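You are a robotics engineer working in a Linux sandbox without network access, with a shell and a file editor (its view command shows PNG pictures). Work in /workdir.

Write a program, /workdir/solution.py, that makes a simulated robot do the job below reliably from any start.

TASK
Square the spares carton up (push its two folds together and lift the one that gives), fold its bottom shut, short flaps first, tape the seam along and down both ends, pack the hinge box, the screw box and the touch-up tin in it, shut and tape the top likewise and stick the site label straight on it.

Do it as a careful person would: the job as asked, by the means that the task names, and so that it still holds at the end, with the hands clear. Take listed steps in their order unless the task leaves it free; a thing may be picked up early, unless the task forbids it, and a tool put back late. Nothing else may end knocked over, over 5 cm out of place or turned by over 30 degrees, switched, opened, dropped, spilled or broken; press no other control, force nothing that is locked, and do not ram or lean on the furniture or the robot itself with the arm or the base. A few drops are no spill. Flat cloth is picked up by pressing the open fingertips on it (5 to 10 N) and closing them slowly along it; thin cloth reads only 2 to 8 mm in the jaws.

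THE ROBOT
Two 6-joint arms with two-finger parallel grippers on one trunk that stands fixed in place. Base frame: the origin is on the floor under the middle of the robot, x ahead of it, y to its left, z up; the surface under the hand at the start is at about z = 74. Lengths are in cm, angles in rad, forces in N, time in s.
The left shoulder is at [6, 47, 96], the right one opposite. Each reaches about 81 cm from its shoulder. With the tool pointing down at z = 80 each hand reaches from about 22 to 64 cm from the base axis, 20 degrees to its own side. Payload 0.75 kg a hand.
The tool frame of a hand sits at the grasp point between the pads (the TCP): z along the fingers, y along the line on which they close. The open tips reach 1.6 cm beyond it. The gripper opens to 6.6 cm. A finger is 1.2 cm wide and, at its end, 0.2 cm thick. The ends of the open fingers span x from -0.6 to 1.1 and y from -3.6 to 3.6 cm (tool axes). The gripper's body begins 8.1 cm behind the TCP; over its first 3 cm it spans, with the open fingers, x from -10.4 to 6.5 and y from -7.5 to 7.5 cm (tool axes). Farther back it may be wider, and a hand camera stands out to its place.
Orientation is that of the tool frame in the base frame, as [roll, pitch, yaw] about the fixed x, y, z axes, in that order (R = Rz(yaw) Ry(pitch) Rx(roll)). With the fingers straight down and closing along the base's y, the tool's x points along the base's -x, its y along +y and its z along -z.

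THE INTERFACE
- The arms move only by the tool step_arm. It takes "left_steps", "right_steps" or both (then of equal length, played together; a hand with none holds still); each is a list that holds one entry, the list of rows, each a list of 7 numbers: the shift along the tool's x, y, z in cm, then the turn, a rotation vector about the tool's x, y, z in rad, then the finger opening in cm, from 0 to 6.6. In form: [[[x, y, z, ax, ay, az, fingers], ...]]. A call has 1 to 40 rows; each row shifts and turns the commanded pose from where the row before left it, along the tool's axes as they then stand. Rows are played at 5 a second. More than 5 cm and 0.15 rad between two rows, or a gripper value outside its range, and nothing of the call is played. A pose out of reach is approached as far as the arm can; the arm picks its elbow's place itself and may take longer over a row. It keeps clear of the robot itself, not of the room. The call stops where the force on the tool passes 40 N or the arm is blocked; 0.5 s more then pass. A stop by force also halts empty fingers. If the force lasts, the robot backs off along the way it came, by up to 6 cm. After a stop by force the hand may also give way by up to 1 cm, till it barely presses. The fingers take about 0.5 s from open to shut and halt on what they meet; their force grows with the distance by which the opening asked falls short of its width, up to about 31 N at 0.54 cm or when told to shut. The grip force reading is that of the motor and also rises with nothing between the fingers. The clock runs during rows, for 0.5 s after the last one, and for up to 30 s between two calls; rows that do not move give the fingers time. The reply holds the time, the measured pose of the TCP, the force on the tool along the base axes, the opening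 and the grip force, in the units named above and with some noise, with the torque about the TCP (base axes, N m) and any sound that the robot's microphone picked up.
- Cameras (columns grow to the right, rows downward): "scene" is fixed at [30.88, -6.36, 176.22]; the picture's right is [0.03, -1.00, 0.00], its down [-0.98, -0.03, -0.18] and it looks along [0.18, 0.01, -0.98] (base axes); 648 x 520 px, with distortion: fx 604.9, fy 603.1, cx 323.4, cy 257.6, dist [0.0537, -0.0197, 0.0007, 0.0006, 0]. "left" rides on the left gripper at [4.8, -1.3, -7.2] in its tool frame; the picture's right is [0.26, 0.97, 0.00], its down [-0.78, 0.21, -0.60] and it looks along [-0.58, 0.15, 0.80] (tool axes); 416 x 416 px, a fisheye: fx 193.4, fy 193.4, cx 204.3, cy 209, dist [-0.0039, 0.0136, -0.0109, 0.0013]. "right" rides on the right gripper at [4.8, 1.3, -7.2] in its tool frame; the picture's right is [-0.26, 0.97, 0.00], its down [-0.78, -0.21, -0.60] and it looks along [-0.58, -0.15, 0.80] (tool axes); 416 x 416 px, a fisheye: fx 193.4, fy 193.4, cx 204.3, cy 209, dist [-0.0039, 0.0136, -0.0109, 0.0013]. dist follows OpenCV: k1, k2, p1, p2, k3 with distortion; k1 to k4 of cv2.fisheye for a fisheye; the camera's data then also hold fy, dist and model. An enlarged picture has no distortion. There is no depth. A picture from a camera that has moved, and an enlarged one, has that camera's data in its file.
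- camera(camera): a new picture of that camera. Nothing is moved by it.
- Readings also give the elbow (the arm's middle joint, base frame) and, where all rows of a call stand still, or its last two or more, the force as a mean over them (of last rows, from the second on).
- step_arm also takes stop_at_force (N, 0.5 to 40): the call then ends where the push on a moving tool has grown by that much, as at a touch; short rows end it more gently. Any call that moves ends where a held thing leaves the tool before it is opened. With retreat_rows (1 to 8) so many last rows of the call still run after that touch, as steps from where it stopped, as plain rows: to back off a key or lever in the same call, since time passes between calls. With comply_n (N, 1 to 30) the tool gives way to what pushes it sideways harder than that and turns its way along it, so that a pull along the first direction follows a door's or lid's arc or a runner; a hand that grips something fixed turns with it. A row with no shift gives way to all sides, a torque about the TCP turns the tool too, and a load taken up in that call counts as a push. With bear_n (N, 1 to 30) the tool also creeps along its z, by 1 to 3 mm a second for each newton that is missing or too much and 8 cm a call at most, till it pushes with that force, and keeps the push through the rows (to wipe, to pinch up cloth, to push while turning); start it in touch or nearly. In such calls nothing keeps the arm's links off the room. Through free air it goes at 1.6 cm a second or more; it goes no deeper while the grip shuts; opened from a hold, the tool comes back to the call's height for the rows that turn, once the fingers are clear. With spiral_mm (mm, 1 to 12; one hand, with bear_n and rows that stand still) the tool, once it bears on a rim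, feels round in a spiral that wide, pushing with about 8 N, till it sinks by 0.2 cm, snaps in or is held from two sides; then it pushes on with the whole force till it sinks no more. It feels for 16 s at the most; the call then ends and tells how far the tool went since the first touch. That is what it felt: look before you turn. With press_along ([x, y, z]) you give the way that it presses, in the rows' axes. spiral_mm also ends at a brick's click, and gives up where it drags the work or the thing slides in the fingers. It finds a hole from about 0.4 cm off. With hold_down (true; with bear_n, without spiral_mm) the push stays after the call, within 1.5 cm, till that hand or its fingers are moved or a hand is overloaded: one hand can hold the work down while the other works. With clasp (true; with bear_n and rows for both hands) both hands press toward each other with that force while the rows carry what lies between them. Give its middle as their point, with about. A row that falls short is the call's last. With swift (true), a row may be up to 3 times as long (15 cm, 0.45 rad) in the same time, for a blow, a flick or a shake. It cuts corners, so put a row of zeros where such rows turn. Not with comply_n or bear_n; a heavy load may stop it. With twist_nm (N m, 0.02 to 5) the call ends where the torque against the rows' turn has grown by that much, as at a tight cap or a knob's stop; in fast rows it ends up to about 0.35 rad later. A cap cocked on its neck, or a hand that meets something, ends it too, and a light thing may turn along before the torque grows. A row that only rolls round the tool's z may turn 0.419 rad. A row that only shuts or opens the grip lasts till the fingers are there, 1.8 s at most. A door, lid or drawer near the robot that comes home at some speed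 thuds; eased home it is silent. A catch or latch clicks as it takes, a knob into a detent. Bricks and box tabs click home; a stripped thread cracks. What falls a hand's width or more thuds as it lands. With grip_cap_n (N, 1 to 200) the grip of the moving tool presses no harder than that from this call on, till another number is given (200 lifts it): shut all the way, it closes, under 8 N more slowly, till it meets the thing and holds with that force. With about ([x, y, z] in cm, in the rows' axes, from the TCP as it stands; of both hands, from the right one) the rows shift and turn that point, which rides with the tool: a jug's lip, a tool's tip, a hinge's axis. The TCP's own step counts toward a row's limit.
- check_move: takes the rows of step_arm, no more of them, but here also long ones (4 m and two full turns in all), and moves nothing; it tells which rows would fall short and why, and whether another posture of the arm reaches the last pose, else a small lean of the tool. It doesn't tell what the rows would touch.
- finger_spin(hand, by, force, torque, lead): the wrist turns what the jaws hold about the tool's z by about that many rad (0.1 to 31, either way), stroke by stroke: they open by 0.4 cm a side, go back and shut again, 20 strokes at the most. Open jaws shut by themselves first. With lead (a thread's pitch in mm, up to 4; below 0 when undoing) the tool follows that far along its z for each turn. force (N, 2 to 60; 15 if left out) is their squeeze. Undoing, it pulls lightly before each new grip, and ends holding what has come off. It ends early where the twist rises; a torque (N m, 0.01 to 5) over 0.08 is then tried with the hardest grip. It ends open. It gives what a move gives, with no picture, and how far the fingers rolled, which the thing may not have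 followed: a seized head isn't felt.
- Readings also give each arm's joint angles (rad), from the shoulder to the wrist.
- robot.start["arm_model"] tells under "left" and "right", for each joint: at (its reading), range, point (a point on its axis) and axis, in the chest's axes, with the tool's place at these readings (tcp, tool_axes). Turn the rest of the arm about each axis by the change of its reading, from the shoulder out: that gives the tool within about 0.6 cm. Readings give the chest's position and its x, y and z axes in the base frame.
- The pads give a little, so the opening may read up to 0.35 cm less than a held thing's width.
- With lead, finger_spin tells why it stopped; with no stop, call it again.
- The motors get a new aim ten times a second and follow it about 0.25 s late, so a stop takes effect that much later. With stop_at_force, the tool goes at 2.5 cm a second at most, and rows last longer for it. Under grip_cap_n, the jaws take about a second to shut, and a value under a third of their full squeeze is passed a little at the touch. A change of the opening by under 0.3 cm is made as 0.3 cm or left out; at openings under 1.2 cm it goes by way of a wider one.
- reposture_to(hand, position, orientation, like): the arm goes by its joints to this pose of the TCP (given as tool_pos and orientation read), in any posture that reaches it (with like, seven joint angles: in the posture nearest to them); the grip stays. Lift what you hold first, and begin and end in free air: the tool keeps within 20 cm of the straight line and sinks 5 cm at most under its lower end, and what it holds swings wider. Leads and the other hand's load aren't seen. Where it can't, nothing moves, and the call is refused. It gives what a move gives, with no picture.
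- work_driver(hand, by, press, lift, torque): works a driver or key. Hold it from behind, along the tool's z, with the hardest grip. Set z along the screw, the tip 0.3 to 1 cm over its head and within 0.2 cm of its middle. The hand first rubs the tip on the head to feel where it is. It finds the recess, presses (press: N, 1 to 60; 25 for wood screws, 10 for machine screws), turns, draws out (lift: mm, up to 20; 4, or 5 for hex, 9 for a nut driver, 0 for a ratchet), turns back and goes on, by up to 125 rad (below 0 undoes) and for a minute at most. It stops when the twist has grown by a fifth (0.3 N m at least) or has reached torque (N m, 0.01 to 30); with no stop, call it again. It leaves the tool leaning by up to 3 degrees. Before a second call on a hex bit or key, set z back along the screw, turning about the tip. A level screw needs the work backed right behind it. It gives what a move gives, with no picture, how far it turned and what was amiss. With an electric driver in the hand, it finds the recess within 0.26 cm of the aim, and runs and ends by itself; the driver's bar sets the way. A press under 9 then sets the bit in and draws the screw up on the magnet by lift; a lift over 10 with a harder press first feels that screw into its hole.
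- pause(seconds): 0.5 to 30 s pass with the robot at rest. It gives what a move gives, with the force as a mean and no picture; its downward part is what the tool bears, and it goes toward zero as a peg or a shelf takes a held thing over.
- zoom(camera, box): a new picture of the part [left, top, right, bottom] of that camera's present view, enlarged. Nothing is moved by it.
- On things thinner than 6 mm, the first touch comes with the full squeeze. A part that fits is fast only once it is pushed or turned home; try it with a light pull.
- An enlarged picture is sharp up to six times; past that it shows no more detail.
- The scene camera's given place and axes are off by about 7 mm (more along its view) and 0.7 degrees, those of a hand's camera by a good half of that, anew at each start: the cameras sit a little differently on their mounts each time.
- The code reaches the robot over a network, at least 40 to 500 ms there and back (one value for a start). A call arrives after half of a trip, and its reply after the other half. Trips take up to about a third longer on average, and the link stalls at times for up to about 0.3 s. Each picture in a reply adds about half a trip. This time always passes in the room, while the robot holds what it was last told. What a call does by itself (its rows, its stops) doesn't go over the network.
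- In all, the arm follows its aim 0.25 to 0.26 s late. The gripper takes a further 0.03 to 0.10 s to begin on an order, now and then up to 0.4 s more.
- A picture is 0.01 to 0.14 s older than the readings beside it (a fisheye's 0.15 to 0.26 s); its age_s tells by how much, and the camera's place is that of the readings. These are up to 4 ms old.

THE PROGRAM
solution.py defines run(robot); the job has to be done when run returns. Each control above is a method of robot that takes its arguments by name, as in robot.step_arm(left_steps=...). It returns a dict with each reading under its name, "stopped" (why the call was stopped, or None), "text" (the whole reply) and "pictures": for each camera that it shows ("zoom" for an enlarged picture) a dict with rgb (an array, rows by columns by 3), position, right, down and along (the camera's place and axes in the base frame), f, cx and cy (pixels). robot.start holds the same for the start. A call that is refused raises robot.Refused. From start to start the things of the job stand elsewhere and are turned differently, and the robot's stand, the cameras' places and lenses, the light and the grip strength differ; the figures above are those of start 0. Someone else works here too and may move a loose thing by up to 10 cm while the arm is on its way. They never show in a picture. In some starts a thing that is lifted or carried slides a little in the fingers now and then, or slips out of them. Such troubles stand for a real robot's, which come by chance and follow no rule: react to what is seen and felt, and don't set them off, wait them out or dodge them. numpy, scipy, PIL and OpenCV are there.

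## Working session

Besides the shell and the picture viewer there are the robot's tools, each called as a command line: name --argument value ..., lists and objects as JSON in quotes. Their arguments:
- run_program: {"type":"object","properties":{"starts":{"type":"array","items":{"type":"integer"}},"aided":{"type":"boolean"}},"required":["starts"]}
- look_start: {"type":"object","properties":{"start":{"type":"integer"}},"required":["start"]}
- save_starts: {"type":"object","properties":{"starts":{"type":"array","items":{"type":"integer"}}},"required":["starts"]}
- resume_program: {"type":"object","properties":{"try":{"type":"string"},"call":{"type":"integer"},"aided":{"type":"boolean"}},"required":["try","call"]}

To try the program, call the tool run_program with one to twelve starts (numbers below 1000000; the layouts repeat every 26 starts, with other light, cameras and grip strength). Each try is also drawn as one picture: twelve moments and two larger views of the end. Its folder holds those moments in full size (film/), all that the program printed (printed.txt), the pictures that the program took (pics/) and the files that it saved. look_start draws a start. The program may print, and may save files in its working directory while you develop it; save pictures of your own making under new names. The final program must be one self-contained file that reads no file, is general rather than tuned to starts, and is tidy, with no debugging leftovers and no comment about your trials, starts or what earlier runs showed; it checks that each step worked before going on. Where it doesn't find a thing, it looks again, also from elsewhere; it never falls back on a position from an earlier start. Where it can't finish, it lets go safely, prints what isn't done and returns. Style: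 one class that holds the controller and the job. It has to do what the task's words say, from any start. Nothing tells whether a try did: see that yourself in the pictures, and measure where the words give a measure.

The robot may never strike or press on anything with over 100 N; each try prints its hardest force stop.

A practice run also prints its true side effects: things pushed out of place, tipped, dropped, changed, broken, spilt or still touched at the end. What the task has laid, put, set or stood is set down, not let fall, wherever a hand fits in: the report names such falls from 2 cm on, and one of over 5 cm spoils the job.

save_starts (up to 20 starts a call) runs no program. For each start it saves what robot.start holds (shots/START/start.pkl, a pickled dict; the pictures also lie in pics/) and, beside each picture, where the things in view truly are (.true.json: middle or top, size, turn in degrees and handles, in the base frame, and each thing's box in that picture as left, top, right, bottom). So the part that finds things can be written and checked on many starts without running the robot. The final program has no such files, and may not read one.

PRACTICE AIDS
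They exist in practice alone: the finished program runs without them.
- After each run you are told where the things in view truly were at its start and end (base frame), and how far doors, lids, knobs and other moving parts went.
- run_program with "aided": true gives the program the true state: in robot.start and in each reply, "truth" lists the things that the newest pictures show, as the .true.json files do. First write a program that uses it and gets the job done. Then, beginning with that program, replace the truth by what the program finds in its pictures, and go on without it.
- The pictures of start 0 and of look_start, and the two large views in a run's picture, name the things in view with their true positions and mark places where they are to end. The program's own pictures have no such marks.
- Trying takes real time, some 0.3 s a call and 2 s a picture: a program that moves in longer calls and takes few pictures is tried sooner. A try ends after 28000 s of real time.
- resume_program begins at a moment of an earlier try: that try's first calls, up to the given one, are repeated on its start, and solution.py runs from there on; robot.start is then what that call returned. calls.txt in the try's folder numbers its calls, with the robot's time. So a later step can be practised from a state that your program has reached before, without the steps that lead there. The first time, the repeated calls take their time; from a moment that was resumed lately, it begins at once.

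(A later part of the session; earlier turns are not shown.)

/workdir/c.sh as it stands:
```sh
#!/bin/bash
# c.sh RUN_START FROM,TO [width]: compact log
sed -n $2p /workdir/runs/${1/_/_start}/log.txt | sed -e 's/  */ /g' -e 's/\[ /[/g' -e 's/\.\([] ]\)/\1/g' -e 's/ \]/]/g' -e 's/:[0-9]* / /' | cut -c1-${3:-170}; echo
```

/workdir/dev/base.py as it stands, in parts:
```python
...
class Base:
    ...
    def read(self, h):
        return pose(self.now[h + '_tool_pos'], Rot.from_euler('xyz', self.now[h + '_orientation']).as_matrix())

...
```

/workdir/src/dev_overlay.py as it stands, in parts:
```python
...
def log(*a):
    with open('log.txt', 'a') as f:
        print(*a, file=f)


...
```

```bash
cd /workdir; ./c.sh 093_45 36,39 400;  ./c.sh 093_45 76,146 200
```

```text
#### 1 plan t=102 cpu=12 mem=217
 T bbf=0 btf=0 bw=178 | inside [33.0, -17.3, 82.8] y-106.0 tNone | spares [37.3, -18.5, 74.2] y-106.0 t0
== 2 call 49 t 102
(np.float64(20.75), np.float64(39.75)) {('shut', 'inverted') array([44.74, -7.76, 142.33]), ('shut', 'upright'): array([40.99, -11.85, 145.77]), 'square': array([44.81, -13.22, 13.39, 8.75]), ('crease', 'inverted'): array([36.65, -2.32, 91.76, 38.22, -6.75, 6.74]), 'flip': array([37.53, -9.24, 179.74]), ('crease', 'upright'): array([36.81, -1.31, 95.44])}

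#### 3 square_up t=189 cpu=27 mem=217
 find flat share [0.88] [37.8 -18.6 -16.1] true [37.3 -18.5 -16]
[85] bring_flat L p[40.4 -4.6 81.7] e[0 -0.2 -0] F[-7 8 1] w4.99
[86] bring_flat R p[28.1 -47.7 81.5] e[0.2 0 -0.1] F[2 0 2] w4.99
 find flat share [0.9] [37.8 -18.5 -16.1] true [37.3 -18.5 -16]
[90] bring_flat L p[40.1 -4.6 76.7] e[-0.3 -0.2 -0] F[0 -2 2] w4.99 R p[28 -47.8 76.8] e[0.1 -0.1 0.1] F[1 -0 3] w4.99
[91] bring_flat L p[40.3 -4.3 75.6] e[-0.1 0.2 -0.1] F[-10 13 20] w4.84 R p[27.8 -47.7 75.8] e[-0.1 -0 0.2] F[-1 -2 31] w5.03
[92] bring_flat L p[40.4 -4.4 76.9] e[-0 0.1 0.2] F[8 -10 -5] w4.99 R p[27.8 -47.8 77] e[-0.1 -0 0.2] F[2 -0 -4] w4.99
[93] bring_flat L p[40.5 -5.2 75.6] e[0.5 0.4 -0.2] F[-7 11 2] w4.99 R p[28.6 -46.6 76] e[0.4 -0 0.1] F[-2 -2 2] w4.99
[94] bring_flat L p[40.6 -5.3 75.6] e[0.6 0.3 -0.2] F[1 6 1] w4.99 R p[28.6 -46.6 76] e[0.4 -0 0.1] F[-3 -5 1] w4.99
[95] bring_flat L p[40.7 -0.7 75.8] e[0.4 0.2 -0] F[3 -2 -4] w5.03 R p[50.2 -42.6 76] e[-0 -0.2 0] F[-4 -5 1] w4.99
[96] bring_flat L p[40.6 -0.6 75.8] e[0.3 0.2 0] F[7 -7 -4] w4.99 R p[50.3 -42.5 76] e[0.1 -0.1 0.1] F[-3 -1 0] w4.99
[97] bring_flat L p[40.3 0.7 83.1] e[0.3 0 0.5] F[-0 -1 -3] w4.99 R p[50.7 -43.8 83.2] e[0.1 -0 0.4] F[-0 -1 -2] w4.99
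[98] bring_flat L p[31.1 42.4 110.5] e[-0.1 0.3 -0.3] F[5 -1 3] w4.99
[99] bring_flat R p[31.1 -42.2 111.4] e[-0.1 -0.1 -0] F[3 -0 2] w4.99
 find flat share [0.97] [44.8 -13.4 13] true [37.3 -18.5 -16]
[102] lever L p[40.5 -0.6 81.6] e[0.2 -0.2 -0.1] F[-4 5 2] w4.02
[103] lever R p[50.3 -43.6 81.7] e[-0 0.4 0] F[-5 0 1] w4.02
 find flat share [1] [44.7 -13.4 13.1] true [37.3 -18.5 -16]
[107] lever L p[40.3 -0.4 76.7] e[0 0.1 -0] F[0 -1 2] w4.02 R p[50.2 -43.9 76.7] e[-0.1 0 -0] F[0 -1 2] w4.02
[108] lever L p[40.1 -0.2 75.6] e[-0.1 0.3 -0.1] F[-6 8 19] w3.98 R p[50.1 -44 75.6] e[-0.2 -0 -0.1] F[-7 0 20] w4.02
[109] lever L p[40.2 -0.1 75.6] e[-0.1 0.3 -0.1] F[-6 6 24] w3.94 R p[50.1 -44.1 77.1] e[-0.2 -0.3 0.1] F[2 0 -3] w4.02
[110] lever R p[50.2 -43.8 76.2] e[-0 -0.1 -0.1] F[-1 -0 3] w4.02
[111] lever R p[50.4 -42.5 76.7] e[0.4 -0 0.6] F[6 -0 -3] w4.02
[112] lever L p[40.2 -0.2 75.6] e[-0.1 0.3 -0.1] F[-9 15 23] w3.94 R p[49.5 -37.6 77.1] e[-0.4 4.9 1] F[1 1 -2] w4.02
 tight lever r0gun#15=-0.1
[113] lever L p[40.1 -0.2 75.6] e[-0.1 0.3 -0.1] F[-9 12 10] w3.94 R p[50.3 -42.2 76.9] e[0.3 0.3 0.8] F[-1 0 -0] w4.02
[114] lever L p[40.5 0.6 83] e[0.5 0.1 0.3] F[0 -0 -3] w4.02 R p[50.9 -44.4 83.2] e[0.6 -0.3 0.5] F[2 -0 -3] w4.02
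[115] lever L p[31.3 42.5 110.4] e[0 0.4 -0.4] F[4 -1 2] w4.02
[116] lever R p[31.1 -42 111.3] e[-0.1 0.1 -0.1] F[3 0 1] w4.02
 find flat share [0.97] [44.8 -12.9 12.4] true [37.3 -18.5 -16]
[119] lever L p[40.8 0 81.6] e[0.4 -0.1 -0.1] F[-6 5 1] w4.02
[120] lever R p[50.3 -43.2 81.9] e[0.2 0.3 0.2] F[-5 -0 1] w4.02
 find flat share [1] [44.8 -12.9 12.5] true [37.3 -18.5 -16]
[124] lever L p[40.3 0.5 76.7] e[-0.1 0.4 -0] F[1 -0 2] w4.02 R p[49.9 -43.6 76.6] e[-0.1 -0.1 -0.1] F[-0 -0 2] w4.02
[125] lever L p[40.2 0.5 75.6] e[-0.2 0.4 -0.1] F[-10 13 24] w3.9 R p[49.9 -43.6 75.6] e[-0.1 -0.1 -0.1] F[-4 -1 17] w3.98
[126] lever L p[40.2 0.5 75.6] e[-0.2 0.5 -0.1] F[-8 10 26] w3.86 R p[50.1 -43.7 77.5] e[0.1 -0.3 0.4] F[7 -0 -3] w4.02
[127] lever R p[49.8 -43.2 76.2] e[-0.1 -0 -0.1] F[-3 -0 3] w4.02
[128] lever R p[50.1 -42.1 76.8] e[0.4 -0 0.6] F[7 -0 -4] w4.02
[129] lever L p[40.6 0.4 75.6] e[0.1 0.3 -0.1] F[-9 18 22] w3.98 R p[48.9 -36.8 77.1] e[-0.8 5.2 0.9] F[3 -1 -2] w4.02
 tight lever r0gun#15=-0.1
[130] lever L p[40.5 0.2 75.6] e[0 0.1 -0.1] F[-4 6 6] w4.02 R p[49.8 -41.1 77] e[0.1 0.9 0.8] F[1 2 0] w4.02
[131] lever L p[40.5 0.8 83.2] e[0.2 -0.2 0.5] F[1 0 -4] w4.02 R p[50.4 -43.8 83.2] e[0.4 -0.1 0.5] F[0 0 -3] w4.02
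[132] lever L p[31.2 42.3 110.4] e[-0.1 0.2 -0.4] F[4 -1 2] w4.02
[133] lever R p[30.7 -42.2 111.2] e[-0.5 -0.2 -0.2] F[3 1 1] w4.02
 find flat share [0.93] [45 -12.6 11.5] true [37.3 -18.5 -16]
[136] lever L p[40.8 0 81.9] e[0.1 -0.4 0.2] F[-5 6 2] w4.02
[137] lever R p[50.2 -43 81.8] e[0.5 0.3 0] F[-5 0 1] w4.02
 find flat share [1] [45 -12.6 11.6] true [37.3 -18.5 -16]
[141] lever L p[40.8 0.7 76.6] e[-0 0.2 -0.1] F[1 -1 2] w4.02 R p[49.5 -43.2 76.8] e[-0.2 0.1 0.1] F[1 0 2] w4.02
[142] lever L p[40.7 0.9 75.6] e[-0.1 0.4 -0.1] F[-6 9 18] w3.94 R p[49.3 -43.3 75.7] e[-0.4 -0 -0.1] F[-12 -0 19] w3.82
[143] lever L p[40.7 0.9 75.6] e[-0.1 0.4 -0.1] F[-6 8 23] w3.94 R p[49.5 -43.4 77] e[-0.2 -0.2 0.1] F[4 -0 -4] w4.02
[144] lever R p[49.4 -42.9 76] e[-0.2 0.1 -0.2] F[-0 -0 2] w4.02
[145] lever R p[49.8 -42.1 76.4] e[0.4 -0.3 0.4] F[6 0 -4] w4.02
[146] lever L p[40.7 0.9 75.6] e[-0.1 0.5 -0.1] F[-11 21 26] w3.94 R p[49.7 -42 76.5] e[0.3 -0.2 0.5] F[10 -17 -5] w4.02
[147] lever R p[48.6 -36.4 78.5] e[-0.8 5.6 1] F[-1 1 -2] w4.02
[148] lever L p[40.8 0.8 75.6] e[-0 0.4 -0.1] F[-9 11 23] w3.9 R p[48.7 -38.2 85.3] e[-0.2 1 0.3] F[6 0 -2] w4.02
[149] transform L p[40.9 0.5 75.7] e[0.1 0.3 -0.2] F[-4 5 2] w4.02 R p[48.4 -37.6 87.1] e[-0.1 -0.2 0.1] F[4 -0 -4] w4.02
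[150] transform L p[43 -7.9 75.6] e[0.5 0.4 0] F[-5 6 4] w4.02 R p[49.9 -44.4 88.8] e[0.1 -0.2 0.1] F[-6 0 0] w4.02
[151] transform L p[43.1 -8 75.6] e[0.5 0.3 0] F[-4 7 13] w4.06 R p[48.1 -35.1 92.1] e[0 -0.1 0.2] F[7 0 -0] w4.02
[152] transform L p[43.2 -8.2 75.7] e[0.6 0.1 0.1] F[-5 7 5] w4.02
[153] transform L p[39.4 8.3 94.7] e[0.1 0.4 -0] F[4 -4 -1] w4.02
[154] transform R p[45.5 -22.6 86.4] e[0.1 -0.2 -0.1] F[1 1 2] w4.02
[155] transform R p[46.6 -27.3 81.9] e[0.1 -0.1 0.4] F[6 2 -2] w4.02
[156] transform R p[48.4 -36.8 98] e[0.1 -0.1 0.3] F[1 0 -3] w4.02
[157] transform L p[31 42.3 110.6] e[-0.2 0.2 -0.2] F[4 -1 3] w4.02
[158] transform R p[31 -42 111.4] e[-0.2 0 -0] F[4 -0 2] w4.02
 identify flat [('flat', np.float64(0.39)), ('flat', np.float64(0.99)), ('lying', np.float64(0.13)), ('lying', np.float64(0.24))] [47.1 -21 12] true [37.3 -18.5 -16]
TROUBLE the carton is still flat [('square_up', 1787), ('transform', 1797)]
 T bbf=0 fbf=0 lbf=0 bw=178 | inside [42.3, -21.8, 82.8] y-78.0 tNone
[162] let_go L p[31 42.4 110.6] e[-0.3 0.3 -0.1] F[-3 1 -3] w4.02 R p[31 -42.1 111.4] e[-0.2 -0 -0] F[3 1 2] w4.02
```

```bash
cd /workdir; ls runs/093_start38 runs/093_start38/film | head -60; sed -n 96,110p runs/093_start38/calls.txt | cut -c1-150; cat src/20_shapes.py
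```

```text
runs/093_start38:
1.pkl
2.pkl
3.pkl
calls.txt
dump
film
film.png
log.txt
pics
printed.txt
solution.py

runs/093_start38/film:
00_0s.png
01_204s.png
02_453s.png
03_628s.png
04_812s.png
05_926s.png
06_999s.png
07_1063s.png
08_1175s.png
09_1254s.png
10_1316s.png
11_1355s.png
96 250.1 s step_arm
97 251.6 s step_arm
98 254.7 s step_arm
99 256.9 s step_arm
100 258.9 s step_arm
101 262.2 s step_arm
102 263.9 s step_arm
103 266.6 s step_arm
104 270.3 s step_arm
105 276.2 s step_arm
106 278.3 s step_arm
107 283.2 s step_arm
108 288.0 s step_arm
109 288.4 s camera
110 289.1 s camera
# ---------------------------------------------------------------- the things

GOODS = {'hinge box': (11.5, 5.2, 3.6), 'screw box': (7.2, 4.8, 3.8), 'tin': (5.1, 5.1, 4.0)}
RIM = {'inverted': 92.8, 'upright': 84.4}  # height of the upper long flaps' creases
LABEL_HEIGHT = 81.5
HANDLE = np.array([-3.45, -1.75, 2.3])  # where the gun is held


def part(colour, middle, size, rounded=False):
    return colour, pose(middle), np.array(size) / 2, rounded


def moved(T, parts):
    return [(colour, T @ frame, half, rounded) for colour, frame, half, rounded in parts]


def wall(rim, i, corner=90):
    """A wall's frame at the rim: x along it, y inward, z up. In the rim's frame, x along the seam, the walls stand at +x, -x, +y, -y."""
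    across = cos(corner) * X + sin(corner) * Y
    middle, along = [(12 * X, across), (-12 * X, -across), (8.5 * across, -X), (-8.5 * across, X)][i]
    inward = np.array([-along[1], along[0], 0])
    return rim @ pose(middle - 0.2 * inward, np.column_stack([along, inward, Z]))


def flap(rim, i, angle, corner=90):
    """The frame of a wall's upper flap, z from the crease to the tip; it is shut at 90."""
    return wall(rim, i, corner) @ pose(-0.4 * Z * (i < 2), Rx(-angle))


def tube(corner, upper=(0, 0, 0, 0), lower=0):
    parts = []
    for i in range(4):
        length, crease = (17, 4.7) if i < 2 else (24, 5.1)
        middle = wall(pose(-5.1 * Z), i, corner)
        parts += moved(middle, [part('card', (0, 0, 0), (length, 0.4, 2 * crease))])
        for end, angle in ((1, upper[i]), (-1, lower)):
            splayed = i > 1 and angle == 0 and min(upper) > 89
            parts += moved(middle @ pose(end * crease * Z, Rx(-end * angle)),
                           [part('any' if splayed else 'card', (0, 0, 4.3 * end), (length - 0.6, 0.4, 8.6))])
    return parts


def hull(rim, top, bottom, corner=90):
    """Points all over the carton's walls between two heights from the rim."""
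    sheet = np.array([(a, 0, z) for a in np.linspace(-1, 1, 6) for z in np.linspace(bottom, top, 6)])
    return np.vstack([app(wall(rim, i, corner), sheet * [8.7 if i < 2 else 12.2, 1, 1]) for i in range(4)])


def footprint(spot):
    """The part of the standing carton that has to be over the table."""
    return app(placed(spot), [(x, y, 0) for x in (-7.5, 7.5) for y in (-4.5, 4.5)])


def lying(spot):
    """The bottom's rim as the carton lies on a long wall; the spot is that wall's, yaw along the tube, then the corner angle."""
    return placed(spot) @ pose([-5.1, -8.5 * cos(spot[3]), 0.4 + 8.5 * sin(spot[3])], np.column_stack([Y, -Z, -X]))


def slipped(slip):
    """The gun's frame after it has slid along and across its handle and swung between the pads."""
    return pose(HANDLE + [slip[0], 0, slip[1]], Ry(slip[2])) @ pose(-HANDLE)


def printed(colour, size, band):
    """A box with a coloured band (middle, size) on its white lid."""
    return [part('any', (0, 0, size[2] / 2), size), part('white', (0, 0, size[2]), (*size[:2], 0.02)),
            part(colour, (*band[0], size[2]), (*band[1], 0.04))]


SHAPES = {
    'flat': [part('face', (0, -17, 1.35), (10.1, 24, 0.02)), part('face', (0, -16.85, 1.35), (27.3, 23.7, 0.02))]
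    + moved(pose([0, -5, 1.35], Rx(-2)), [part('face', (0, 8.5, 0), (9.4, 17, 0.02)), part('face', (0, 8.3, 0), (26.55, 16.6, 0.02))]),
    'hinge box': printed('blue', GOODS['hinge box'], ((0, 1.89), (11.45, 1.42))),
    'screw box': printed('red', GOODS['screw box'], ((2.59, 0), (2.03, 4.8))),
    'tin': [part('green', (0, 0, 4), (3.53, 3.53, 0.02), True)],
    'gun': [part('red', (3.65, 0.9, 5.5), (7.56, 7.56, 0.02), True), part('orange', (3.65, 0.9, 5.3), (11, 11, 0.02), True),
            part('red', (-8.7, -1.75, 2.8), (12.9, 2.05, 3.2))],
    'leaflet': [part('paper', (1, 0, 0.3), (2, 42, 0.02)), part('any', (7, 0, 0.3), (10, 50, 0.02))],
    'label': [part('pale', (0, 0, 7.5), (11.5, 7.7, 0.02)), part('dark', (2.6, 0, 3.7), (11.8, 12, 7.4))],
    'hanging label': moved(pose((RIM['upright'] - TABLE + 7.8) * Z, Ry(35)), [part('plain', (5.7, 0, 0), (11.4, 7.6, 0.02))]),
    'stuck label': [part('plain', (5.7, 0, RIM['upright'] - TABLE), (11.4, 7.6, 0.02))],
}
BULK = {'gun': [((-8.5, -1.75, 0), (13.6, 2.4, 9.6)), ((11, -3.5, 0), (9, 6, 11.6)),
                *(((3.65, 0.9, 0), (*size, 11.6)) for size in ((11, 5), (8.6, 8.6), (5, 11)))],
        'leaflet': [((13 + 5 * i, 0, 0), (26, 42, 14 + 13.2 * i)) for i in range(4)],
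        'label': [((2.6, 0, 0), (11.8, 12, 15)), ((0, 0, 0), (11.5, 7.7, 15))], 'tin': [((0, 0, 2), (4.8, 4.8, 4))]}


def shape(name, spot):
    """A thing's parts: colour, frame, half sizes and whether it is a disc."""
    if name == 'lying':
        return moved(lying(spot), tube(spot[3]))
    if name == 'slip':
        return moved(slipped(spot), SHAPES['gun'])
    if name in RIM:
        return moved(placed(spot, RIM[name]), tube(spot[3], spot[4:], 90 * (name == 'upright')))
    return moved(placed(spot), SHAPES[name])


def bulk(name, spot):
    """The room that a thing takes up, as an obstacle."""
    frame = placed(spot)
    if name in BULK:
        return [box for middle, size in BULK[name] for box in block(frame @ pose(middle), size)]
    signs = np.array(list(itertools.product((-1, 1), repeat=3)))
    corners = np.vstack([app(inv(frame) @ p[1], signs * p[2]) for p in shape(name, spot)])
    low, high = corners.min(axis=0) * [1, 1, 0], corners.max(axis=0)
    return block(frame @ pose((low + high) / 2), high - low)


CARTON = ('flat', 'lying', 'inverted', 'upright')
SEARCH = {'flat': ((44, -13, 0), 22), 'label': ((57, 14, 0), 22), 'leaflet': ((68, -20, 0), 18), 'gun': ((49, -55, 0), 20),
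          **dict.fromkeys(GOODS, ((44, 18, 0), 30))}  # the part of the bench in which each thing is first looked for
TURNS = {'flat': range(-48, 49, 4), 'label': range(-60, 61, 6), 'leaflet': range(-20, 21, 2), 'gun': range(-54, 61, 6),
         'hinge box': range(0, 360, 10), 'screw box': range(0, 360, 12), 'tin': [0]}
```

```bash
cd /workdir; cat > lv.py <<'E'
import re,glob,sys
for d in sorted(sum([glob.glob(f'runs/{r}_start*') for r in sys.argv[1:]],[])):
    L=open(d+'/log.txt').read().split('\n')
    def R(l):
        m=re.search(r'R p\[(.*?)\] e\[(.*?)\] F\[(.*?)\]',l)
        return [[float(x) for x in g.split()] for g in m.groups()] if m else None
    for i,l in enumerate(L):
        if 'lever' in l and 'L p' in l and 'R p' in l and i>1 and 'find flat' in L[i-1]+L[i-2]*('tight' in L[i-1]):
            S=[x for x in L[i:i+40] if not x.startswith('  tight')]
            r=[R(x) for x in S[:16]]
            try:
                s=f"{d[5:]:12} y{r[1][0][1]:.0f} x{r[1][0][0]:.0f} feel e{r[1][1][2]:+.1f} F{r[1][2][2]:.0f} | dz {r[3][0][2]-r[1][0][2]:.1f} {r[4][0][2]-r[1][0][2]:.1f} {r[5][0][2]-r[1][0][2]:.1f} ez {r[3][1][2]:+.1f} {r[4][1][2]:+.1f} {r[5][1][2]:+.1f} ey {r[4][1][1]:+.1f} {r[5][1][1]:+.1f} Fy{r[5][2][1]:.0f} | lift ey{r[6][1][1]:+.1f} ez{r[6][1][2]:+.1f} Fy{r[6][2][1]:.0f} | ey{r[7][1][1]:+.1f} Fy{r[7][2][1]:.0f}"
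                if 'transform' in S[8]:
                    k=[x for x in S if 'identify' in x or 'find lying' in x][:1]
                    s+=' ez90 '+' '.join(f'{x[1][2]:+.1f}' for x in r[8:14] if x)+' -> '+(re.sub(r'\[\(.*\)\]','',k[0]).replace('  ',' ').split('true')[0] if k else '')
                print(s)
            except Exception as e: print(d[5:],'?',i)
E
python3 lv.py 091 092 093 | sed -e 's/  */ /g' | cut -c1-220
```

```text
093_start34 y-36 x42 feel e-0.1 F17 | dz 0.6 0.5 0.5 ez -0.0 +0.1 +0.1 ey -0.4 -0.3 Fy-16 | lift ey-0.1 ez+0.5 Fy-16 | ey-0.2 Fy-4 ez90 +0.2 +0.0 +0.5 +0.6 -> identify lying [45.5 -3.8 0.3 71.6] 
093_start38 y-47 x44 feel e-0.2 F12 | dz 0.6 0.6 0.7 ez +0.1 +0.3 +0.3 ey -0.5 -0.3 Fy-19 | lift ey-0.1 ez+0.5 Fy-17 | ey-0.3 Fy-4 ez90 +0.3 +0.2 +0.6 -0.3 -> identify flat [ 45.6 -13.8 2.7] 
093_start38 y-46 x45 feel e-0.2 F14 | dz 0.5 0.6 0.9 ez -0.0 +0.3 +0.6 ey -0.0 +2.2 Fy-6 | lift ey+0.0 ez+0.5 Fy-1 | ey-0.3 Fy-1
093_start38 y-46 x45 feel e-0.2 F13 | dz 0.7 0.6 1.0 ez +0.1 +0.2 +0.5 ey -0.1 +2.2 Fy-8 | lift ey+0.2 ez+0.3 Fy1 | ey-0.2 Fy0
093_start38 y-46 x45 feel e-0.2 F17 | dz 0.3 0.4 0.9 ez -0.0 +0.2 +0.7 ey -0.1 +2.5 Fy-9 | lift ey+0.3 ez+0.5 Fy0 | ey-0.2 Fy1
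093_start38 y-46 x46 feel e-0.2 F13 | dz 0.6 0.6 1.0 ez +0.1 +0.3 +0.7 ey -0.1 +2.5 Fy-10 | lift ey+0.3 ez+0.5 Fy-0 | ey-0.2 Fy-0
093_start38 y-45 x45 feel e-0.2 F18 | dz 0.6 0.8 1.2 ez -0.1 +0.3 +0.7 ey -0.0 +2.5 Fy-7 | lift ey+0.2 ez+0.5 Fy-0 | ey-0.2 Fy0
093_start38 y-45 x46 feel e-0.2 F12 | dz 0.7 0.8 1.1 ez +0.1 +0.4 +0.6 ey -0.1 +2.6 Fy-7 | lift ey+0.1 ez+0.5 Fy0 | ey-0.3 Fy0
093_start38 y-45 x45 feel e-0.2 F12 | dz 0.5 0.5 0.9 ez +0.1 +0.3 +0.7 ey -0.1 +2.5 Fy-10 | lift ey+0.2 ez+0.5 Fy0 | ey-0.3 Fy0
093_start38 y-45 x45 feel e-0.2 F18 | dz 0.5 0.7 1.2 ez -0.1 +0.4 +0.8 ey -0.1 +2.5 Fy-11 | lift ey+0.2 ez+0.6 Fy0 | ey-0.2 Fy-0
093_start38 y-45 x45 feel e-0.2 F14 | dz 0.8 0.6 1.0 ez +0.0 +0.1 +0.5 ey -0.0 +2.3 Fy-9 | lift ey+0.2 ez+0.3 Fy-0 | ey-0.3 Fy0
093_start38 y-45 x45 feel e-0.2 F16 | dz 0.3 0.4 0.9 ez -0.0 +0.2 +0.7 ey -0.0 +2.2 Fy-12 | lift ey+0.3 ez+0.5 Fy0 | ey-0.2 Fy-0
093_start38 y-45 x46 feel e-0.2 F14 | dz 0.6 0.5 0.7 ez +0.1 +0.2 +0.4 ey -0.2 +2.1 Fy-6 | lift ey+0.2 ez+0.2 Fy0 | ey-0.2 Fy0
093_start38 y-45 x46 feel e-0.2 F11 | dz 0.7 0.7 0.9 ez +0.1 +0.3 +0.5 ey -0.2 +2.3 Fy-6 | lift ey+0.2 ez+0.3 Fy-0 | ey-0.3 Fy0
093_start38 y-44 x45 feel e-0.2 F13 | dz 0.6 0.3 0.7 ez +0.2 +0.1 +0.5 ey +0.0 +2.4 Fy-9 | lift ey+0.2 ez+0.3 Fy0 | ey-0.2 Fy1
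093_start38 y-44 x45 feel e-0.2 F12 | dz 0.5 0.4 0.9 ez -0.0 +0.1 +0.6 ey -0.1 +2.6 Fy-10 | lift ey+0.1 ez+0.4 Fy-0 | ey-0.2 Fy0
093_start38 y-43 x45 feel e-0.2 F14 | dz 0.9 0.5 0.9 ez +0.2 -0.0 +0.3 ey +0.0 +2.4 Fy-6 | lift ey+0.3 ez+0.1 Fy-1 | ey-0.3 Fy0
093_start38 y-46 x46 feel e-0.2 F11 | dz 0.3 0.5 1.0 ez +0.0 +0.4 +0.9 ey -0.1 +2.7 Fy-10 | lift ey+0.1 ez+0.6 Fy-2 | ey-0.2 Fy1
093_start42 y-42 x42 feel e+0.0 F21 | dz 0.7 0.4 0.4 ez +0.0 -0.1 -0.1 ey -0.4 -0.3 Fy-17 | lift ey+3.2 ez+0.6 Fy0 | ey+0.8 Fy1 ez90 +0.2 +0.1 -0.2 -0.2 -> identify flat [ 45.3 -16.2 -2.5] 
093_start42 y-41 x42 feel e+0.0 F18 | dz 0.8 0.5 0.5 ez +0.1 -0.0 -0.0 ey -0.4 -0.4 Fy-19 | lift ey+3.0 ez+0.6 Fy0 | ey+0.8 Fy-0 ez90 +0.0 -0.0 -0.2 -0.1 -> identify flat [ 45.7 -19.5 -4.2] 
093_start42 y-42 x42 feel e-0.0 F21 | dz 0.6 0.4 0.4 ez -0.1 -0.1 -0.0 ey -0.6 +0.3 Fy-13 | lift ey+0.6 ez+0.5 Fy-14 | ey-1.1 Fy-9
093_start42 y-41 x42 feel e+0.0 F17 | dz 0.7 0.5 0.5 ez -0.0 -0.1 -0.1 ey -0.8 -0.7 Fy-20 | lift ey-0.5 ez+0.5 Fy-22 | ey-0.6 Fy-6 ez90 +0.3 +0.3 +0.7 +0.7 -> identify lying [47.7 -9.7 -5.3 71. ] 
093_start45 y-44 x50 feel e-0.1 F20 | dz 0.6 1.1 1.5 ez -0.1 +0.6 +1.0 ey -0.0 +4.9 Fy1 | lift ey+0.3 ez+0.8 Fy0 | ey-0.3 Fy-0
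093_start45 y-44 x50 feel e-0.1 F17 | dz 0.6 1.2 1.5 ez -0.1 +0.6 +0.9 ey -0.0 +5.2 Fy-1 | lift ey+0.9 ez+0.8 Fy2 | ey-0.1 Fy0
093_start45 y-43 x49 feel e-0.1 F19 | dz 0.3 0.7 0.8 ez -0.2 +0.4 +0.5 ey -0.3 -0.2 Fy-17 | lift ey+5.6 ez+1.0 Fy1 | ey+1.0 Fy0 ez90 +0.1 +0.1 +0.2 -0.1 -> identify flat [ 47.1 -21. 12. ] 
093_start45 y-43 x50 feel e-0.1 F17 | dz 0.6 0.8 1.4 ez -0.0 +0.4 +1.0 ey -0.6 +4.6 Fy-0 | lift ey+0.1 ez+0.9 Fy2 | ey-0.5 Fy-0
093_start45 y-43 x49 feel e-0.1 F21 | dz 0.8 0.9 1.4 ez +0.0 +0.3 +0.8 ey -0.4 +5.0 Fy0 | lift ey+0.4 ez+0.8 Fy1 | ey-0.3 Fy0
093_start45 y-44 x51 feel e-0.1 F18 | dz 0.3 0.9 1.6 ez -0.2 +0.6 +1.3 ey -0.3 +6.1 Fy1 | lift ey+0.3 ez+1.1 Fy-1 | ey-0.1 Fy-0
093_start45 y-44 x50 feel e-0.1 F18 | dz 0.7 1.0 1.6 ez +0.0 +0.5 +1.1 ey -0.2 +6.5 Fy-0 | lift ey+0.8 ez+0.9 Fy2 | ey-0.2 Fy-0
093_start45 y-44 x50 feel e-0.1 F19 | dz 0.8 1.2 1.5 ez -0.1 +0.5 +0.8 ey +0.0 +5.4 Fy0 | lift ey+0.4 ez+0.7 Fy-0 | ey-0.3 Fy-0
093_start45 ? 269
093_start45 y-43 x49 feel e-0.1 F20 | dz 0.6 0.9 0.9 ez -0.1 +0.4 +0.4 ey -0.4 -0.3 Fy-17 | lift ey+4.6 ez+0.9 Fy-1 | ey+1.0 Fy-0 ez90 +0.2 +0.2 +0.3 -0.2 -> identify flat [ 47.3 -20.7 11.9] 
093_start45 y-43 x50 feel e-0.1 F18 | dz 0.6 1.0 1.3 ez -0.1 +0.5 +0.8 ey -0.2 +4.6 Fy-0 | lift ey+0.3 ez+0.7 Fy-0 | ey-0.3 Fy-0
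093_start45 y-43 x50 feel e-0.1 F19 | dz 0.6 1.1 1.4 ez -0.2 +0.5 +0.8 ey -0.1 +5.0 Fy-1 | lift ey+0.1 ez+0.6 Fy0 | ey-0.3 Fy0
093_start45 y-44 x51 feel e-0.0 F15 | dz 0.6 0.7 1.4 ez +0.1 +0.4 +1.1 ey -0.3 +6.5 Fy2 | lift ey+0.2 ez+1.0 Fy-1 | ey-0.5 Fy-1
093_start45 y-44 x50 feel e-0.1 F18 | dz 0.6 1.1 1.7 ez -0.1 +0.6 +1.2 ey -0.0 +6.5 Fy1 | lift ey+0.6 ez+0.9 Fy1 | ey-0.3 Fy1
093_start45 y-44 x50 feel e-0.1 F17 | dz 0.8 1.2 1.2 ez +0.0 +0.6 +0.6 ey +0.0 +5.2 Fy1 | lift ey+0.3 ez+0.6 Fy-0 | ey-0.3 Fy-1
093_start45 ? 434
093_start48 y-28 x40 feel e-0.1 F20 | dz 0.7 0.2 0.3 ez +0.0 -0.2 -0.1 ey -0.5 -0.4 Fy-19 | lift ey-0.2 ez+0.2 Fy-17 | ey-0.3 Fy-6 ez90 -0.1 -0.1 +0.5 +0.4 -> identify lying [44.7 5. -2.8 71.3] 
093_start53 y-31 x40 feel e-0.1 F16 | dz 0.8 0.4 0.5 ez +0.1 +0.0 +0.0 ey -0.4 -0.3 Fy-18 | lift ey-0.0 ez+0.4 Fy-17 | ey-0.1 Fy-4 ez90 +0.1 -0.0 +0.5 +0.4 -> identify lying [47.3 0.7 -8. 73.7] 
093_start55 y-36 x42 feel e-0.0 F18 | dz 0.6 0.7 0.7 ez -0.1 +0.2 +0.2 ey -0.5 -0.5 Fy-18 | lift ey+3.1 ez+1.0 Fy1 | ey+0.6 Fy-1 ez90 +0.4 +0.5 +0.1 -0.2 -> identify flat [44.9 -8.2 -1.6] 
093_start55 y-36 x42 feel e-0.0 F17 | dz 0.5 0.5 0.5 ez -0.1 +0.0 +0.0 ey -0.4 -0.4 Fy-19 | lift ey-0.2 ez+0.5 Fy-18 | ey-0.1 Fy-4 ez90 +0.2 +0.3 +0.6 +0.2 -> identify lying [46.4 -3.5 -3.5 69.4] 
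093_start63 y-45 x43 feel e-0.1 F14 | dz 0.7 0.2 0.2 ez +0.1 -0.2 -0.2 ey -0.8 -0.7 Fy-19 | lift ey-0.4 ez+0.7 Fy-18 | ey-0.5 Fy-6 ez90 +0.2 +0.3 +0.8 +0.5 -> identify lying [ 44.1 -12.2 1.6 71. ] 
093_start70 y-40 x41 feel e-0.2 F12 | dz 0.5 0.5 0.5 ez -0.1 +0.1 +0.0 ey -0.5 -0.3 Fy-19 | lift ey-0.1 ez+0.6 Fy-18 | ey-0.2 Fy-4 ez90 +0.2 +0.1 +0.4 +0.2 -> identify lying [46.5 -7.9 -5.9 69.4] 
```

```bash
cd /workdir; ./c.sh 093_31 1,6 200; ./c.sh 093_31 26,30 200;  grep -n "find flat" runs/093_start31/log.txt | cut -c1-150; echo; ./c.sh 093_35 27,60 210; ./c.sh 093_49 27,56 210; grep -n "TRAIL\|^STIFF\|^CRANK" src/10_geom.py
```

```text
#### 0 survey t=0 cpu=1 mem=96
[1] survey L p[31.5 42.1 111.3] e[0.3 0.2 0.2] F[4 -0 4] w6.59
[2] survey R p[31.2 -42.1 111.2] e[-0.1 -0.2 0.1] F[4 1 2] w6.59
 find flat share [0.54] [37.7 -20.2 2] true [37.1 -19.2 2]
[4] survey L p[12.2 8 97.8] e[0.3 0.2 -0.3] F[-0 0 3] w6.59
[6] survey L p[34.6 -9.7 102.5] e[0 -0.2 -0.2] F[-4 11 -4] w6.59

[45] survey R p[48.3 -52.3 100.1] e[0.3 -0.3 0.1] F[9 -1 1] w6.59
[47] survey R p[30.7 -42.1 111] e[-0.5 -0.2 -0.1] F[3 0 3] w6.59
 find flat share [0.5 0.5] [37.6 -19.6 2] true [37.1 -19.2 2]
TROUBLE the carton was moved during the survey [('survey', 1613)]
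 T bbf=0 fbf=0 lbf=0 btf=0 bw=178 | spares [37.1, -19.2, 74.2] y-88.0 t0 | inside [32.7, -19.3, 82.8] y-88.0 tNone

4:  find flat  share [0.54] [ 37.7 -20.2   2. ] true [ 37.1 -19.2   2. ]
28:  find flat  share [0.5 0.5] [ 37.6 -19.6   2. ] true [ 37.1 -19.2   2. ]
37:  find flat  share [0.55] [ 37.7 -20.2   2. ] true [ 37.1 -19.2   2. ]
61:  find flat  share [0.5 0.5] [ 37.6 -19.6   2. ] true [ 37.1 -19.2   2. ]
70:  find flat  share [0.54] [ 37.7 -20.2   2. ] true [ 37.1 -19.2   2. ]
94:  find flat  share [0.5 0.5] [ 37.6 -19.6   2. ] true [ 37.1 -19.2   2. ]

[48] survey R p[31.2 -41.6 111] e[-0 0.3 -0.1] F[3 0 4] w6.61
 find flat share [1] [41.3 -3.7 -16.1] true [43.4 -3.6 -16]
 find label share [0.92] [50.5 23.2 0.5] true [50.5 23 0]
 find gun share [0.96] [41.3 -43.2 5.7] true [40.9 -43.3 5]
 find hinge box share [1] [36.5 25.4 348.5] true [36.6 25.3 -12]
 find screw box share [1] [42.4 34 181.1] true [42.5 33.8 -179]
 find tin share [1] [32.3 34.4 -0] true [32.5 34.3 -15]
 T bbf=0 rbf=-0 btf=0 bw=178 | spares [43.4, -3.6, 74.2] y-106.0 t0 | inside [39.2, -2.4, 82.8] y-106.0 tNone
== 1 call 50 t 109
#### 1 plan t=109 cpu=11 mem=218
 T bbf=0 rbf=-0 btf=0 bw=178 | spares [43.4, -3.6, 74.2] y-106.0 t0 | inside [39.2, -2.4, 82.8] y-106.0 tNone
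== 2 call 50 t 109
(np.float64(23.5), np.float64(31.0)) {('shut', 'inverted') array([41.58, -5.8 , 146.99]), ('shut', 'upright'): array([40.48, -7.77, 146.84]), 'square': array([44.63, 0.47, 15.6 , 8.13]), ('crease', 'inverted'):
#### 2 make_room t=109 cpu=22 mem=218
[51] pick L p[36.4 25.4 85.3] e[-0.1 -0.1 -0.1] F[-0 -1 3] w6.61
 find hinge box share [1] [36.4 25.5 348.1] true [36.6 25.3 -12]
 NOTE 53 stopped in row 7 (left hand) the force on the tool passed its limit at 40 N (the readings are from after the stop); the commanded pose is now the measured one
[53] pick L p[36.5 25.3 79.2] e[0 0 0] F[1 -1 -1] w6.58
TROUBLE a move ended early stopped in row 7 (left hand): the force on the tool passed its limit at 40 N (the readings are from after the stop); the commanded pose is now the measured one [('make_room', 1671), (
 T bbf=0 fbf=0 lbf=0 rbf=-0 btf=0 ftf=0 ltf=0 bw=178 lw=2 | inside [39.2, -2.4, 82.8] y-106.0 tNone
[55] let_go L p[36.6 25.3 79.2] e[0 -0 -0] F[-1 -1 7] w6.61 R p[31.5 -41.3 111.2] e[0 0 -0] F[2 1 3] w6.61
[56] let_go L p[36.6 25.3 79.2] e[0 -0 -0] F[0 -0 4] w6.58 R p[31.5 -41.3 111.2] e[0 0 -0.1] F[3 1 2] w6.61
[57] let_go L p[36.5 25.3 85.3] e[0 -0 0.1] F[1 0 -5] w6.61
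[58] let_go L p[30.9 42 110.9] e[-0.3 0 -0.1] F[1 -0 -3] w6.61
[59] let_go R p[30.9 -41.4 117.1] e[0.1 0.1 -0.1] F[-2 -1 -5] w6.61
[60] let_go R p[30.9 -41.8 111.1] e[0 -0 -0.2] F[3 0 3] w6.61
 identify flat [('flat', np.float64(0.99))] [43.6 -3.3 -15.7] true [43.4 -3.6 -16]
[63] pick L p[36.7 25.3 85.4] e[0.3 -0.1 0] F[1 -1 2] w6.61
 find hinge box share [0 0.5] [36.4 19.5 351.5] true [36.4 19.4 -9]
[65] pick L p[31.3 42.3 111] e[0.1 0.3 -0] F[-0 -2 -4] w6.61
 find hinge box share [0 0.95] [36.3 19.6 351.7] true [36.4 19.4 -9]
[68] pick L p[36.3 19.1 85.5] e[-0.1 -0.4 0.1] F[-4 3 2] w6.61
 find hinge box share [0.84] [36.3 19.5 351.4] true [36.4 19.4 -9]
[70] pick L p[36.3 19.6 76.5] e[0 0 0.1] F[1 -1 3] w6.61

[50] survey R p[31.3 -52.2 111] e[0 -0 -0.1] F[4 -0 3] w6.6
 find flat share [1] [49.8 -27.4 -35.8] true [52.2 -27.4 -36]
 find label share [0.9] [55.4 2.2 -4.2] true [55.9 1.4 -5]
 find gun share [0.89] [53.8 -69 9.2] true [53.3 -69.6 9]
 find hinge box share [0.9] [42.2 7.7 93.9] true [42.7 7.1 93]
 find screw box share [1] [35.3 -7.2 26] true [35.7 -7.7 25]
 find tin share [1] [32 5.6 0] true [32.4 5.1 14]
 T bbf=0 btf=0 bw=178 | inside [48.6, -24.8, 82.8] y-126.0 tNone | spares [52.2, -27.4, 74.2] y-126.0 t0
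== 1 call 52 t 120
#### 1 plan t=120 cpu=12 mem=218
 T bbf=0 btf=0 bw=178 | inside [48.6, -24.8, 82.8] y-126.0 tNone | spares [52.2, -27.4, 74.2] y-126.0 t0
== 2 call 52 t 120
(np.float64(25.0), np.float64(30.5)) {('shut', 'inverted') array([43.28, -11.81, 146.59]), ('shut', 'upright'): array([43.72, -8.82, 147.83]), 'square': array([43.89, -19.79, 4.33, 5.84]), ('crease', 'inverted'
#### 2 make_room t=120 cpu=24 mem=218
[53] pick L p[42.6 7.8 85.1] e[0.3 0.2 -0.3] F[-5 6 0] w6.6
 find hinge box share [0.71 0.71] [42.3 7.7 93.7] true [42.7 7.1 93]
[55] pick L p[42.3 7.6 76.5] e[0 -0 0.1] F[0 -1 2] w6.6
[56] pick L p[42.2 7.7 76.1] e[-0 0.1 -0.3] F[0 -1 2] w0.0
TROUBLE the hinge box is not in the jaws [('make_room', 1671), ('pick', 1702), ('check_width', 1711)]
 T bbf=0 fbf=0 lbf=0 btf=0 ftf=0 ltf=0 bw=178 lw=2 | inside [48.6, -24.8, 82.8] y-126.0 tNone
[58] let_go L p[42.2 7.7 76.1] e[-0 0.1 -0.3] F[1 -1 2] w0.0 R p[31.3 -52.1 111.4] e[-0.1 -0 -0] F[5 -1 4] w6.6
[59] let_go L p[42.3 7.7 76.1] e[-0 0.1 -0.3] F[0 -0 1] w2.99 R p[31.3 -52.1 111.4] e[-0.1 -0 -0] F[4 -1 4] w6.6
[60] let_go L p[42.3 7.6 82.9] e[0 -0 0.5] F[1 0 -4] w2.99
[61] let_go L p[31.1 41.7 111.4] e[-0.2 0.2 0.3] F[4 -1 3] w2.99
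[62] let_go R p[30.8 -51.8 117.3] e[-0 0 -0.1] F[-2 0 -4] w6.6
[63] let_go R p[30.8 -51.9 111.1] e[-0.1 -0.1 -0.1] F[4 -1 4] w6.6
 identify flat [('flat', np.float64(0.99))] [52.2 -26.7 -35.5] true [52.2 -27.4 -36]
[66] pick L p[42.2 7.3 85.2] e[-0.1 -0.3 -0.2] F[-6 6 0] w6.6
 find hinge box share [0.24 0.73] [42.7 -0.4 93.1] true [43 -1.1 93]
[68] pick L p[31.2 41.7 111.1] e[-0 0.3 0] F[4 -1 3] w6.6

134:STIFFNESS = np.array([72.0, 320.0, 260.0, 75.0, 100.0, 12.0])  # N m per rad
135:TRAIL_UP = np.array([3, 8, 7, 5, 5, 6]) / 1000  # how far friction holds each joint back
136:TRAIL_DOWN = np.array([3, 6, 10, 5, 5, 6]) / 1000
```

```bash
cd /workdir; ./c.sh 093_35 60,125 170; ./c.sh 093_49 56,125 150
```

```text
[70] pick L p[36.3 19.6 76.5] e[0 0 0.1] F[1 -1 3] w6.61
[71] pick L p[36.3 19.6 76.3] e[-0 0.1 -0.1] F[-1 2 3] w5.1
[72] pick L p[36.4 19.5 84.6] e[0.1 -0 0.2] F[0 1 -6] w5.1
[73] put L p[37.8 26.8 84.3] e[0.3 0.3 0] F[-4 4 -1] w5.1
[74] put L p[37.5 26.3 78.2] e[-0 -0.1 -0.1] F[2 -0 1] w5.1
[75] put L p[37.5 26.4 76.5] e[-0 -0.1 0] F[2 -1 1] w5.1
[76] put L p[37.5 26.4 76.4] e[-0.1 -0.1 -0.1] F[0 -0 1] w6.29
[77] put L p[37.5 26.3 84.5] e[-0 -0.1 0.2] F[0 0 -3] w6.29
 find hinge box share [0.87] [37.4 26.4 179.9] true [37.5 26.2 179]
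[79] pick L p[37.4 26.3 85.6] e[0 -0.2 0.2] F[-0 1 -3] w6.58
 find hinge box share [0.89] [37.4 26.4 179.9] true [37.5 26.2 179]
[81] pick L p[37.2 26.4 76.1] e[-0.2 -0 -0.3] F[-1 -0 1] w6.58
[82] pick L p[37.2 26.4 75.9] e[-0.2 -0.1 -0.5] F[1 -1 0] w5.1
[83] pick L p[37.3 26.3 84.3] e[-0.1 -0.1 -0.1] F[-0 -1 -5] w5.1
[84] put L p[37.2 26.3 77.7] e[-0.1 -0.2 -0.2] F[2 -1 -1] w5.1
[85] put L p[37.1 26.3 75.9] e[-0.2 -0.1 -0.1] F[-1 0 7] w5.1
[86] put L p[37.1 26.3 75.8] e[-0.2 -0.2 -0.3] F[2 -2 2] w6.29
[87] put L p[37.2 26.2 83.9] e[-0.1 -0.2 -0] F[-0 0 -4] w6.29
 find hinge box share [0.79 0.79] [37.3 26.4 180.4] true [37.4 26.2 -180]
[89] pick L p[37.2 26.4 85.4] e[-0.1 -0.1 -0] F[-1 0 -4] w6.58
 find hinge box share [0.79 0.79] [37.4 26.4 180.4] true [37.4 26.2 -180]
[91] pick L p[37.3 26.4 76.3] e[-0 -0 -0.1] F[0 -1 3] w6.58
[92] pick L p[37.2 26.4 76.1] e[-0.1 -0 -0.3] F[1 0 4] w5.1
[93] pick L p[37.4 26.3 84.3] e[0 -0.1 -0.1] F[-0 0 -5] w5.1
[94] put L p[37.3 26.4 77.9] e[-0.1 -0.1 -0.2] F[1 -0 1] w5.1
[95] put L p[37.2 26.4 76.1] e[-0.2 -0.1 -0.1] F[-2 0 7] w5.1
[96] put L p[37.3 26.4 76] e[-0.1 -0.1 -0.2] F[0 -0 2] w6.29
[97] put L p[37.5 26.4 84.1] e[0.1 -0.1 0] F[0 0 -4] w6.29
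 find hinge box share [0.76 0.74] [37.3 26.5 179.3] true [37.4 26.3 179]
[99] pick L p[37.3 26.5 85.4] e[0.1 -0 0] F[0 -0 -3] w6.58
 find hinge box share [0.74 0.74] [37.3 26.5 179.3] true [37.4 26.3 179]
[101] pick L p[37.2 26.5 76.2] e[-0.2 0 -0.2] F[1 -2 2] w6.58
[102] pick L p[37.1 26.5 76] e[-0.2 -0 -0.4] F[2 -1 5] w5.1
[103] pick L p[37.3 26.4 84.2] e[-0.1 -0.1 -0.2] F[0 -1 -6] w5.1
[104] put L p[37 26.5 77.7] e[-0.3 -0 -0.3] F[0 -2 1] w5.1
[105] put L p[37 26.4 76] e[-0.2 -0.1 -0.2] F[-2 1 7] w5.1
[106] put L p[36.9 26.5 75.8] e[-0.3 0 -0.4] F[-2 0 1] w6.32
[107] put L p[37.2 26.4 84] e[-0.1 -0.1 -0] F[-1 0 -4] w6.32
 find hinge box share [0.68 0.68] [37.2 26.5 180.4] true [37.3 26.3 -180]
[109] pick L p[37.1 26.5 85.4] e[-0.1 -0 -0] F[-0 1 -4] w6.61
 find hinge box share [0.74 0.74] [37.2 26.5 180.4] true [37.3 26.3 -180]
[111] pick L p[37.2 26.6 76.1] e[-0.1 0.1 -0.3] F[0 -0 2] w6.61
[112] pick L p[37.1 26.6 76] e[-0.1 0 -0.4] F[0 0 3] w5.1
[113] pick L p[37.3 26.5 84.3] e[0.1 -0 -0.1] F[0 -0 -7] w5.1
[114] put L p[37.3 26.6 77.7] e[-0.1 0 -0.3] F[1 -1 0] w5.1
[115] put L p[37.3 26.6 76] e[-0.1 0 -0.2] F[-1 1 4] w5.1
[116] put L p[37.4 26.6 75.9] e[0 0.1 -0.3] F[1 0 2] w6.32
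[117] put L p[37.5 26.6 84.1] e[0 0 0] F[-1 0 -4] w6.32
 find hinge box share [0.82] [37.4 26.7 180.3] true [37.5 26.4 -180]
[119] pick L p[37.3 26.6 85.7] e[-0.1 -0.1 -0.3] F[-4 4 -0] w6.61
 find hinge box share [0.82] [37.4 26.7 180.3] true [37.5 26.4 -180]
[121] pick L p[37.5 26.7 76.9] e[0 0 -0] F[1 -1 2] w6.61
[122] pick L p[37.5 26.7 76.8] e[0 -0 -0.1] F[0 -0 2] w5.6
TROUBLE the hinge box is not in the jaws [('make_room', 1671), ('pick', 1702), ('check_width', 1711)]
 T bbf=0 fbf=0 lbf=0 rbf=-0 ftf=0 ltf=0 bw=178 lw=2 | spares [43.4, -3.6, 74.2] y-106.0 t0 | inside [39.2, -2.4, 82.8] y-106.0 tNone
[124] let_go L p[37.5 26.7 76.8] e[0 -0 -0.1] F[0 -1 2] w5.6 R p[30.9 -41.9 111.1] e[0 -0.1 -0.2] F[1 -1 -2] w6.61
[125] let_go L p[37.4 26.7 76.8] e[-0 0.1 -0.2] F[-2 2 2] w6.58 R p[30.9 -41.9 111.1] e[0 -0.1 -0.1] F[0 0 -2] w6.61
[126] let_go L p[37.6 25.7 83.1] e[0.1 -0.1 0.3] F[1 -0 -4] w6.58
[127] let_go L p[31.3 42.1 110.8] e[0.1 0.1 -0.2] F[3 -1 2] w6.58
[128] let_go R p[30.4 -41.9 117.2] e[0 0.1 0.1] F[-2 -1 -5] w6.61
[129] let_go R p[30.9 -41.8 111.3] e[-0 0.1 0.1] F[4 1 3] w6.61
 identify flat [('flat', np.float64(1.0))] [43.6 -3.3 -15.7] true [43.4 -3.6 -16]
[132] pick L p[37.7 26.8 86.1] e[0.3 0.2 0.1] F[-3 3 1] w6.58
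 find hinge box share [0.74 0.74] [37.4 27.1 179.8] true [37.5 26.8 179]
[134] pick L p[35.1 27.1 85.9] e[-0.1 0 -0.1] F[-5 3 -0] w6.58
[135] pick L p[35 27 77] e[-0.1 -0.1 0.1] F[0 -1 3] w6.58

[68] pick L p[31.2 41.7 111.1] e[-0 0.3 0] F[4 -1 3] w6.6
 find hinge box share [0.25 0.95] [42.7 -0.5 93.3] true [43 -1.1 93]
[71] pick L p[43 -0.6 85.6] e[0.3 -0.1 -0.3] F[-7 11 -0] w6.6
 find hinge box share [0.76 0.76] [42.8 -0.5 93.1] true [43 -1.1 93]
[73] pick L p[42.7 -0.5 76.9] e[-0.1 0 -0] F[0 -1 2] w6.6
[74] pick L p[42.5 -0.3 76.5] e[-0.2 0.1 -0.4] F[0 0 1] w5.68
TROUBLE the hinge box is not in the jaws [('make_room', 1671), ('pick', 1702), ('check_width', 1711)]
 T bbf=0 fbf=0 lbf=0 btf=0 ftf=0 ltf=0 bw=178 lw=2 | inside [48.6, -24.8, 82.8] y-126.0 tNone | spares [52.2, -27.4, 74.2] y-126.0 t0
[76] let_go L p[42.5 -0.3 76.5] e[-0.2 0.1 -0.4] F[-0 -1 1] w5.68 R p[30.8 -51.8 111.1] e[-0.1 -0.1 -0.1] F[0 0 -1] w6.6
[77] let_go L p[42.7 -0.3 76.5] e[-0.1 0.2 -0.4] F[0 -1 6] w6.56 R p[30.8 -51.8 111.1] e[-0.1 -0.1 -0.1] F[2 0 0] w6.6
[78] let_go L p[41.7 -0.2 82.9] e[-0.2 0.3 0.1] F[-1 -1 -4] w6.6
[79] let_go L p[31.2 41.6 111.1] e[-0 0.2 0] F[5 -1 3] w6.6
[80] let_go R p[30.3 -51.7 117.2] e[-0.1 -0 0] F[-2 0 -4] w6.6
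[81] let_go R p[31 -51.8 111.5] e[0 0 0.3] F[3 -0 3] w6.6
 identify flat [('flat', np.float64(1.0))] [52.2 -26.7 -35.5] true [52.2 -27.4 -36]
[84] pick L p[42.9 -0.5 85.6] e[0.2 0 -0.3] F[-7 9 0] w6.6
 find hinge box share [0.71 0.71] [42.9 -0.4 93] true [43.1 -1 92]
[86] pick L p[43.4 -1 80] e[0.6 -0.5 3] F[-10 14 28] w6.58
[87] pick L p[42.8 -1.6 79.1] e[-0 -1.2 2.1] F[-2 -1 18] w0.0
TROUBLE the hinge box is not in the jaws [('make_room', 1671), ('pick', 1702), ('check_width', 1711)]
 T bbf=0 fbf=0 lbf=0 btf=0 ftf=0 ltf=0 bw=178 lw=2 | inside [48.6, -24.8, 82.8] y-126.0 tNone | spares [52.2, -27.4, 74.2] y-126.0 t0
FAILED repeatedly
```

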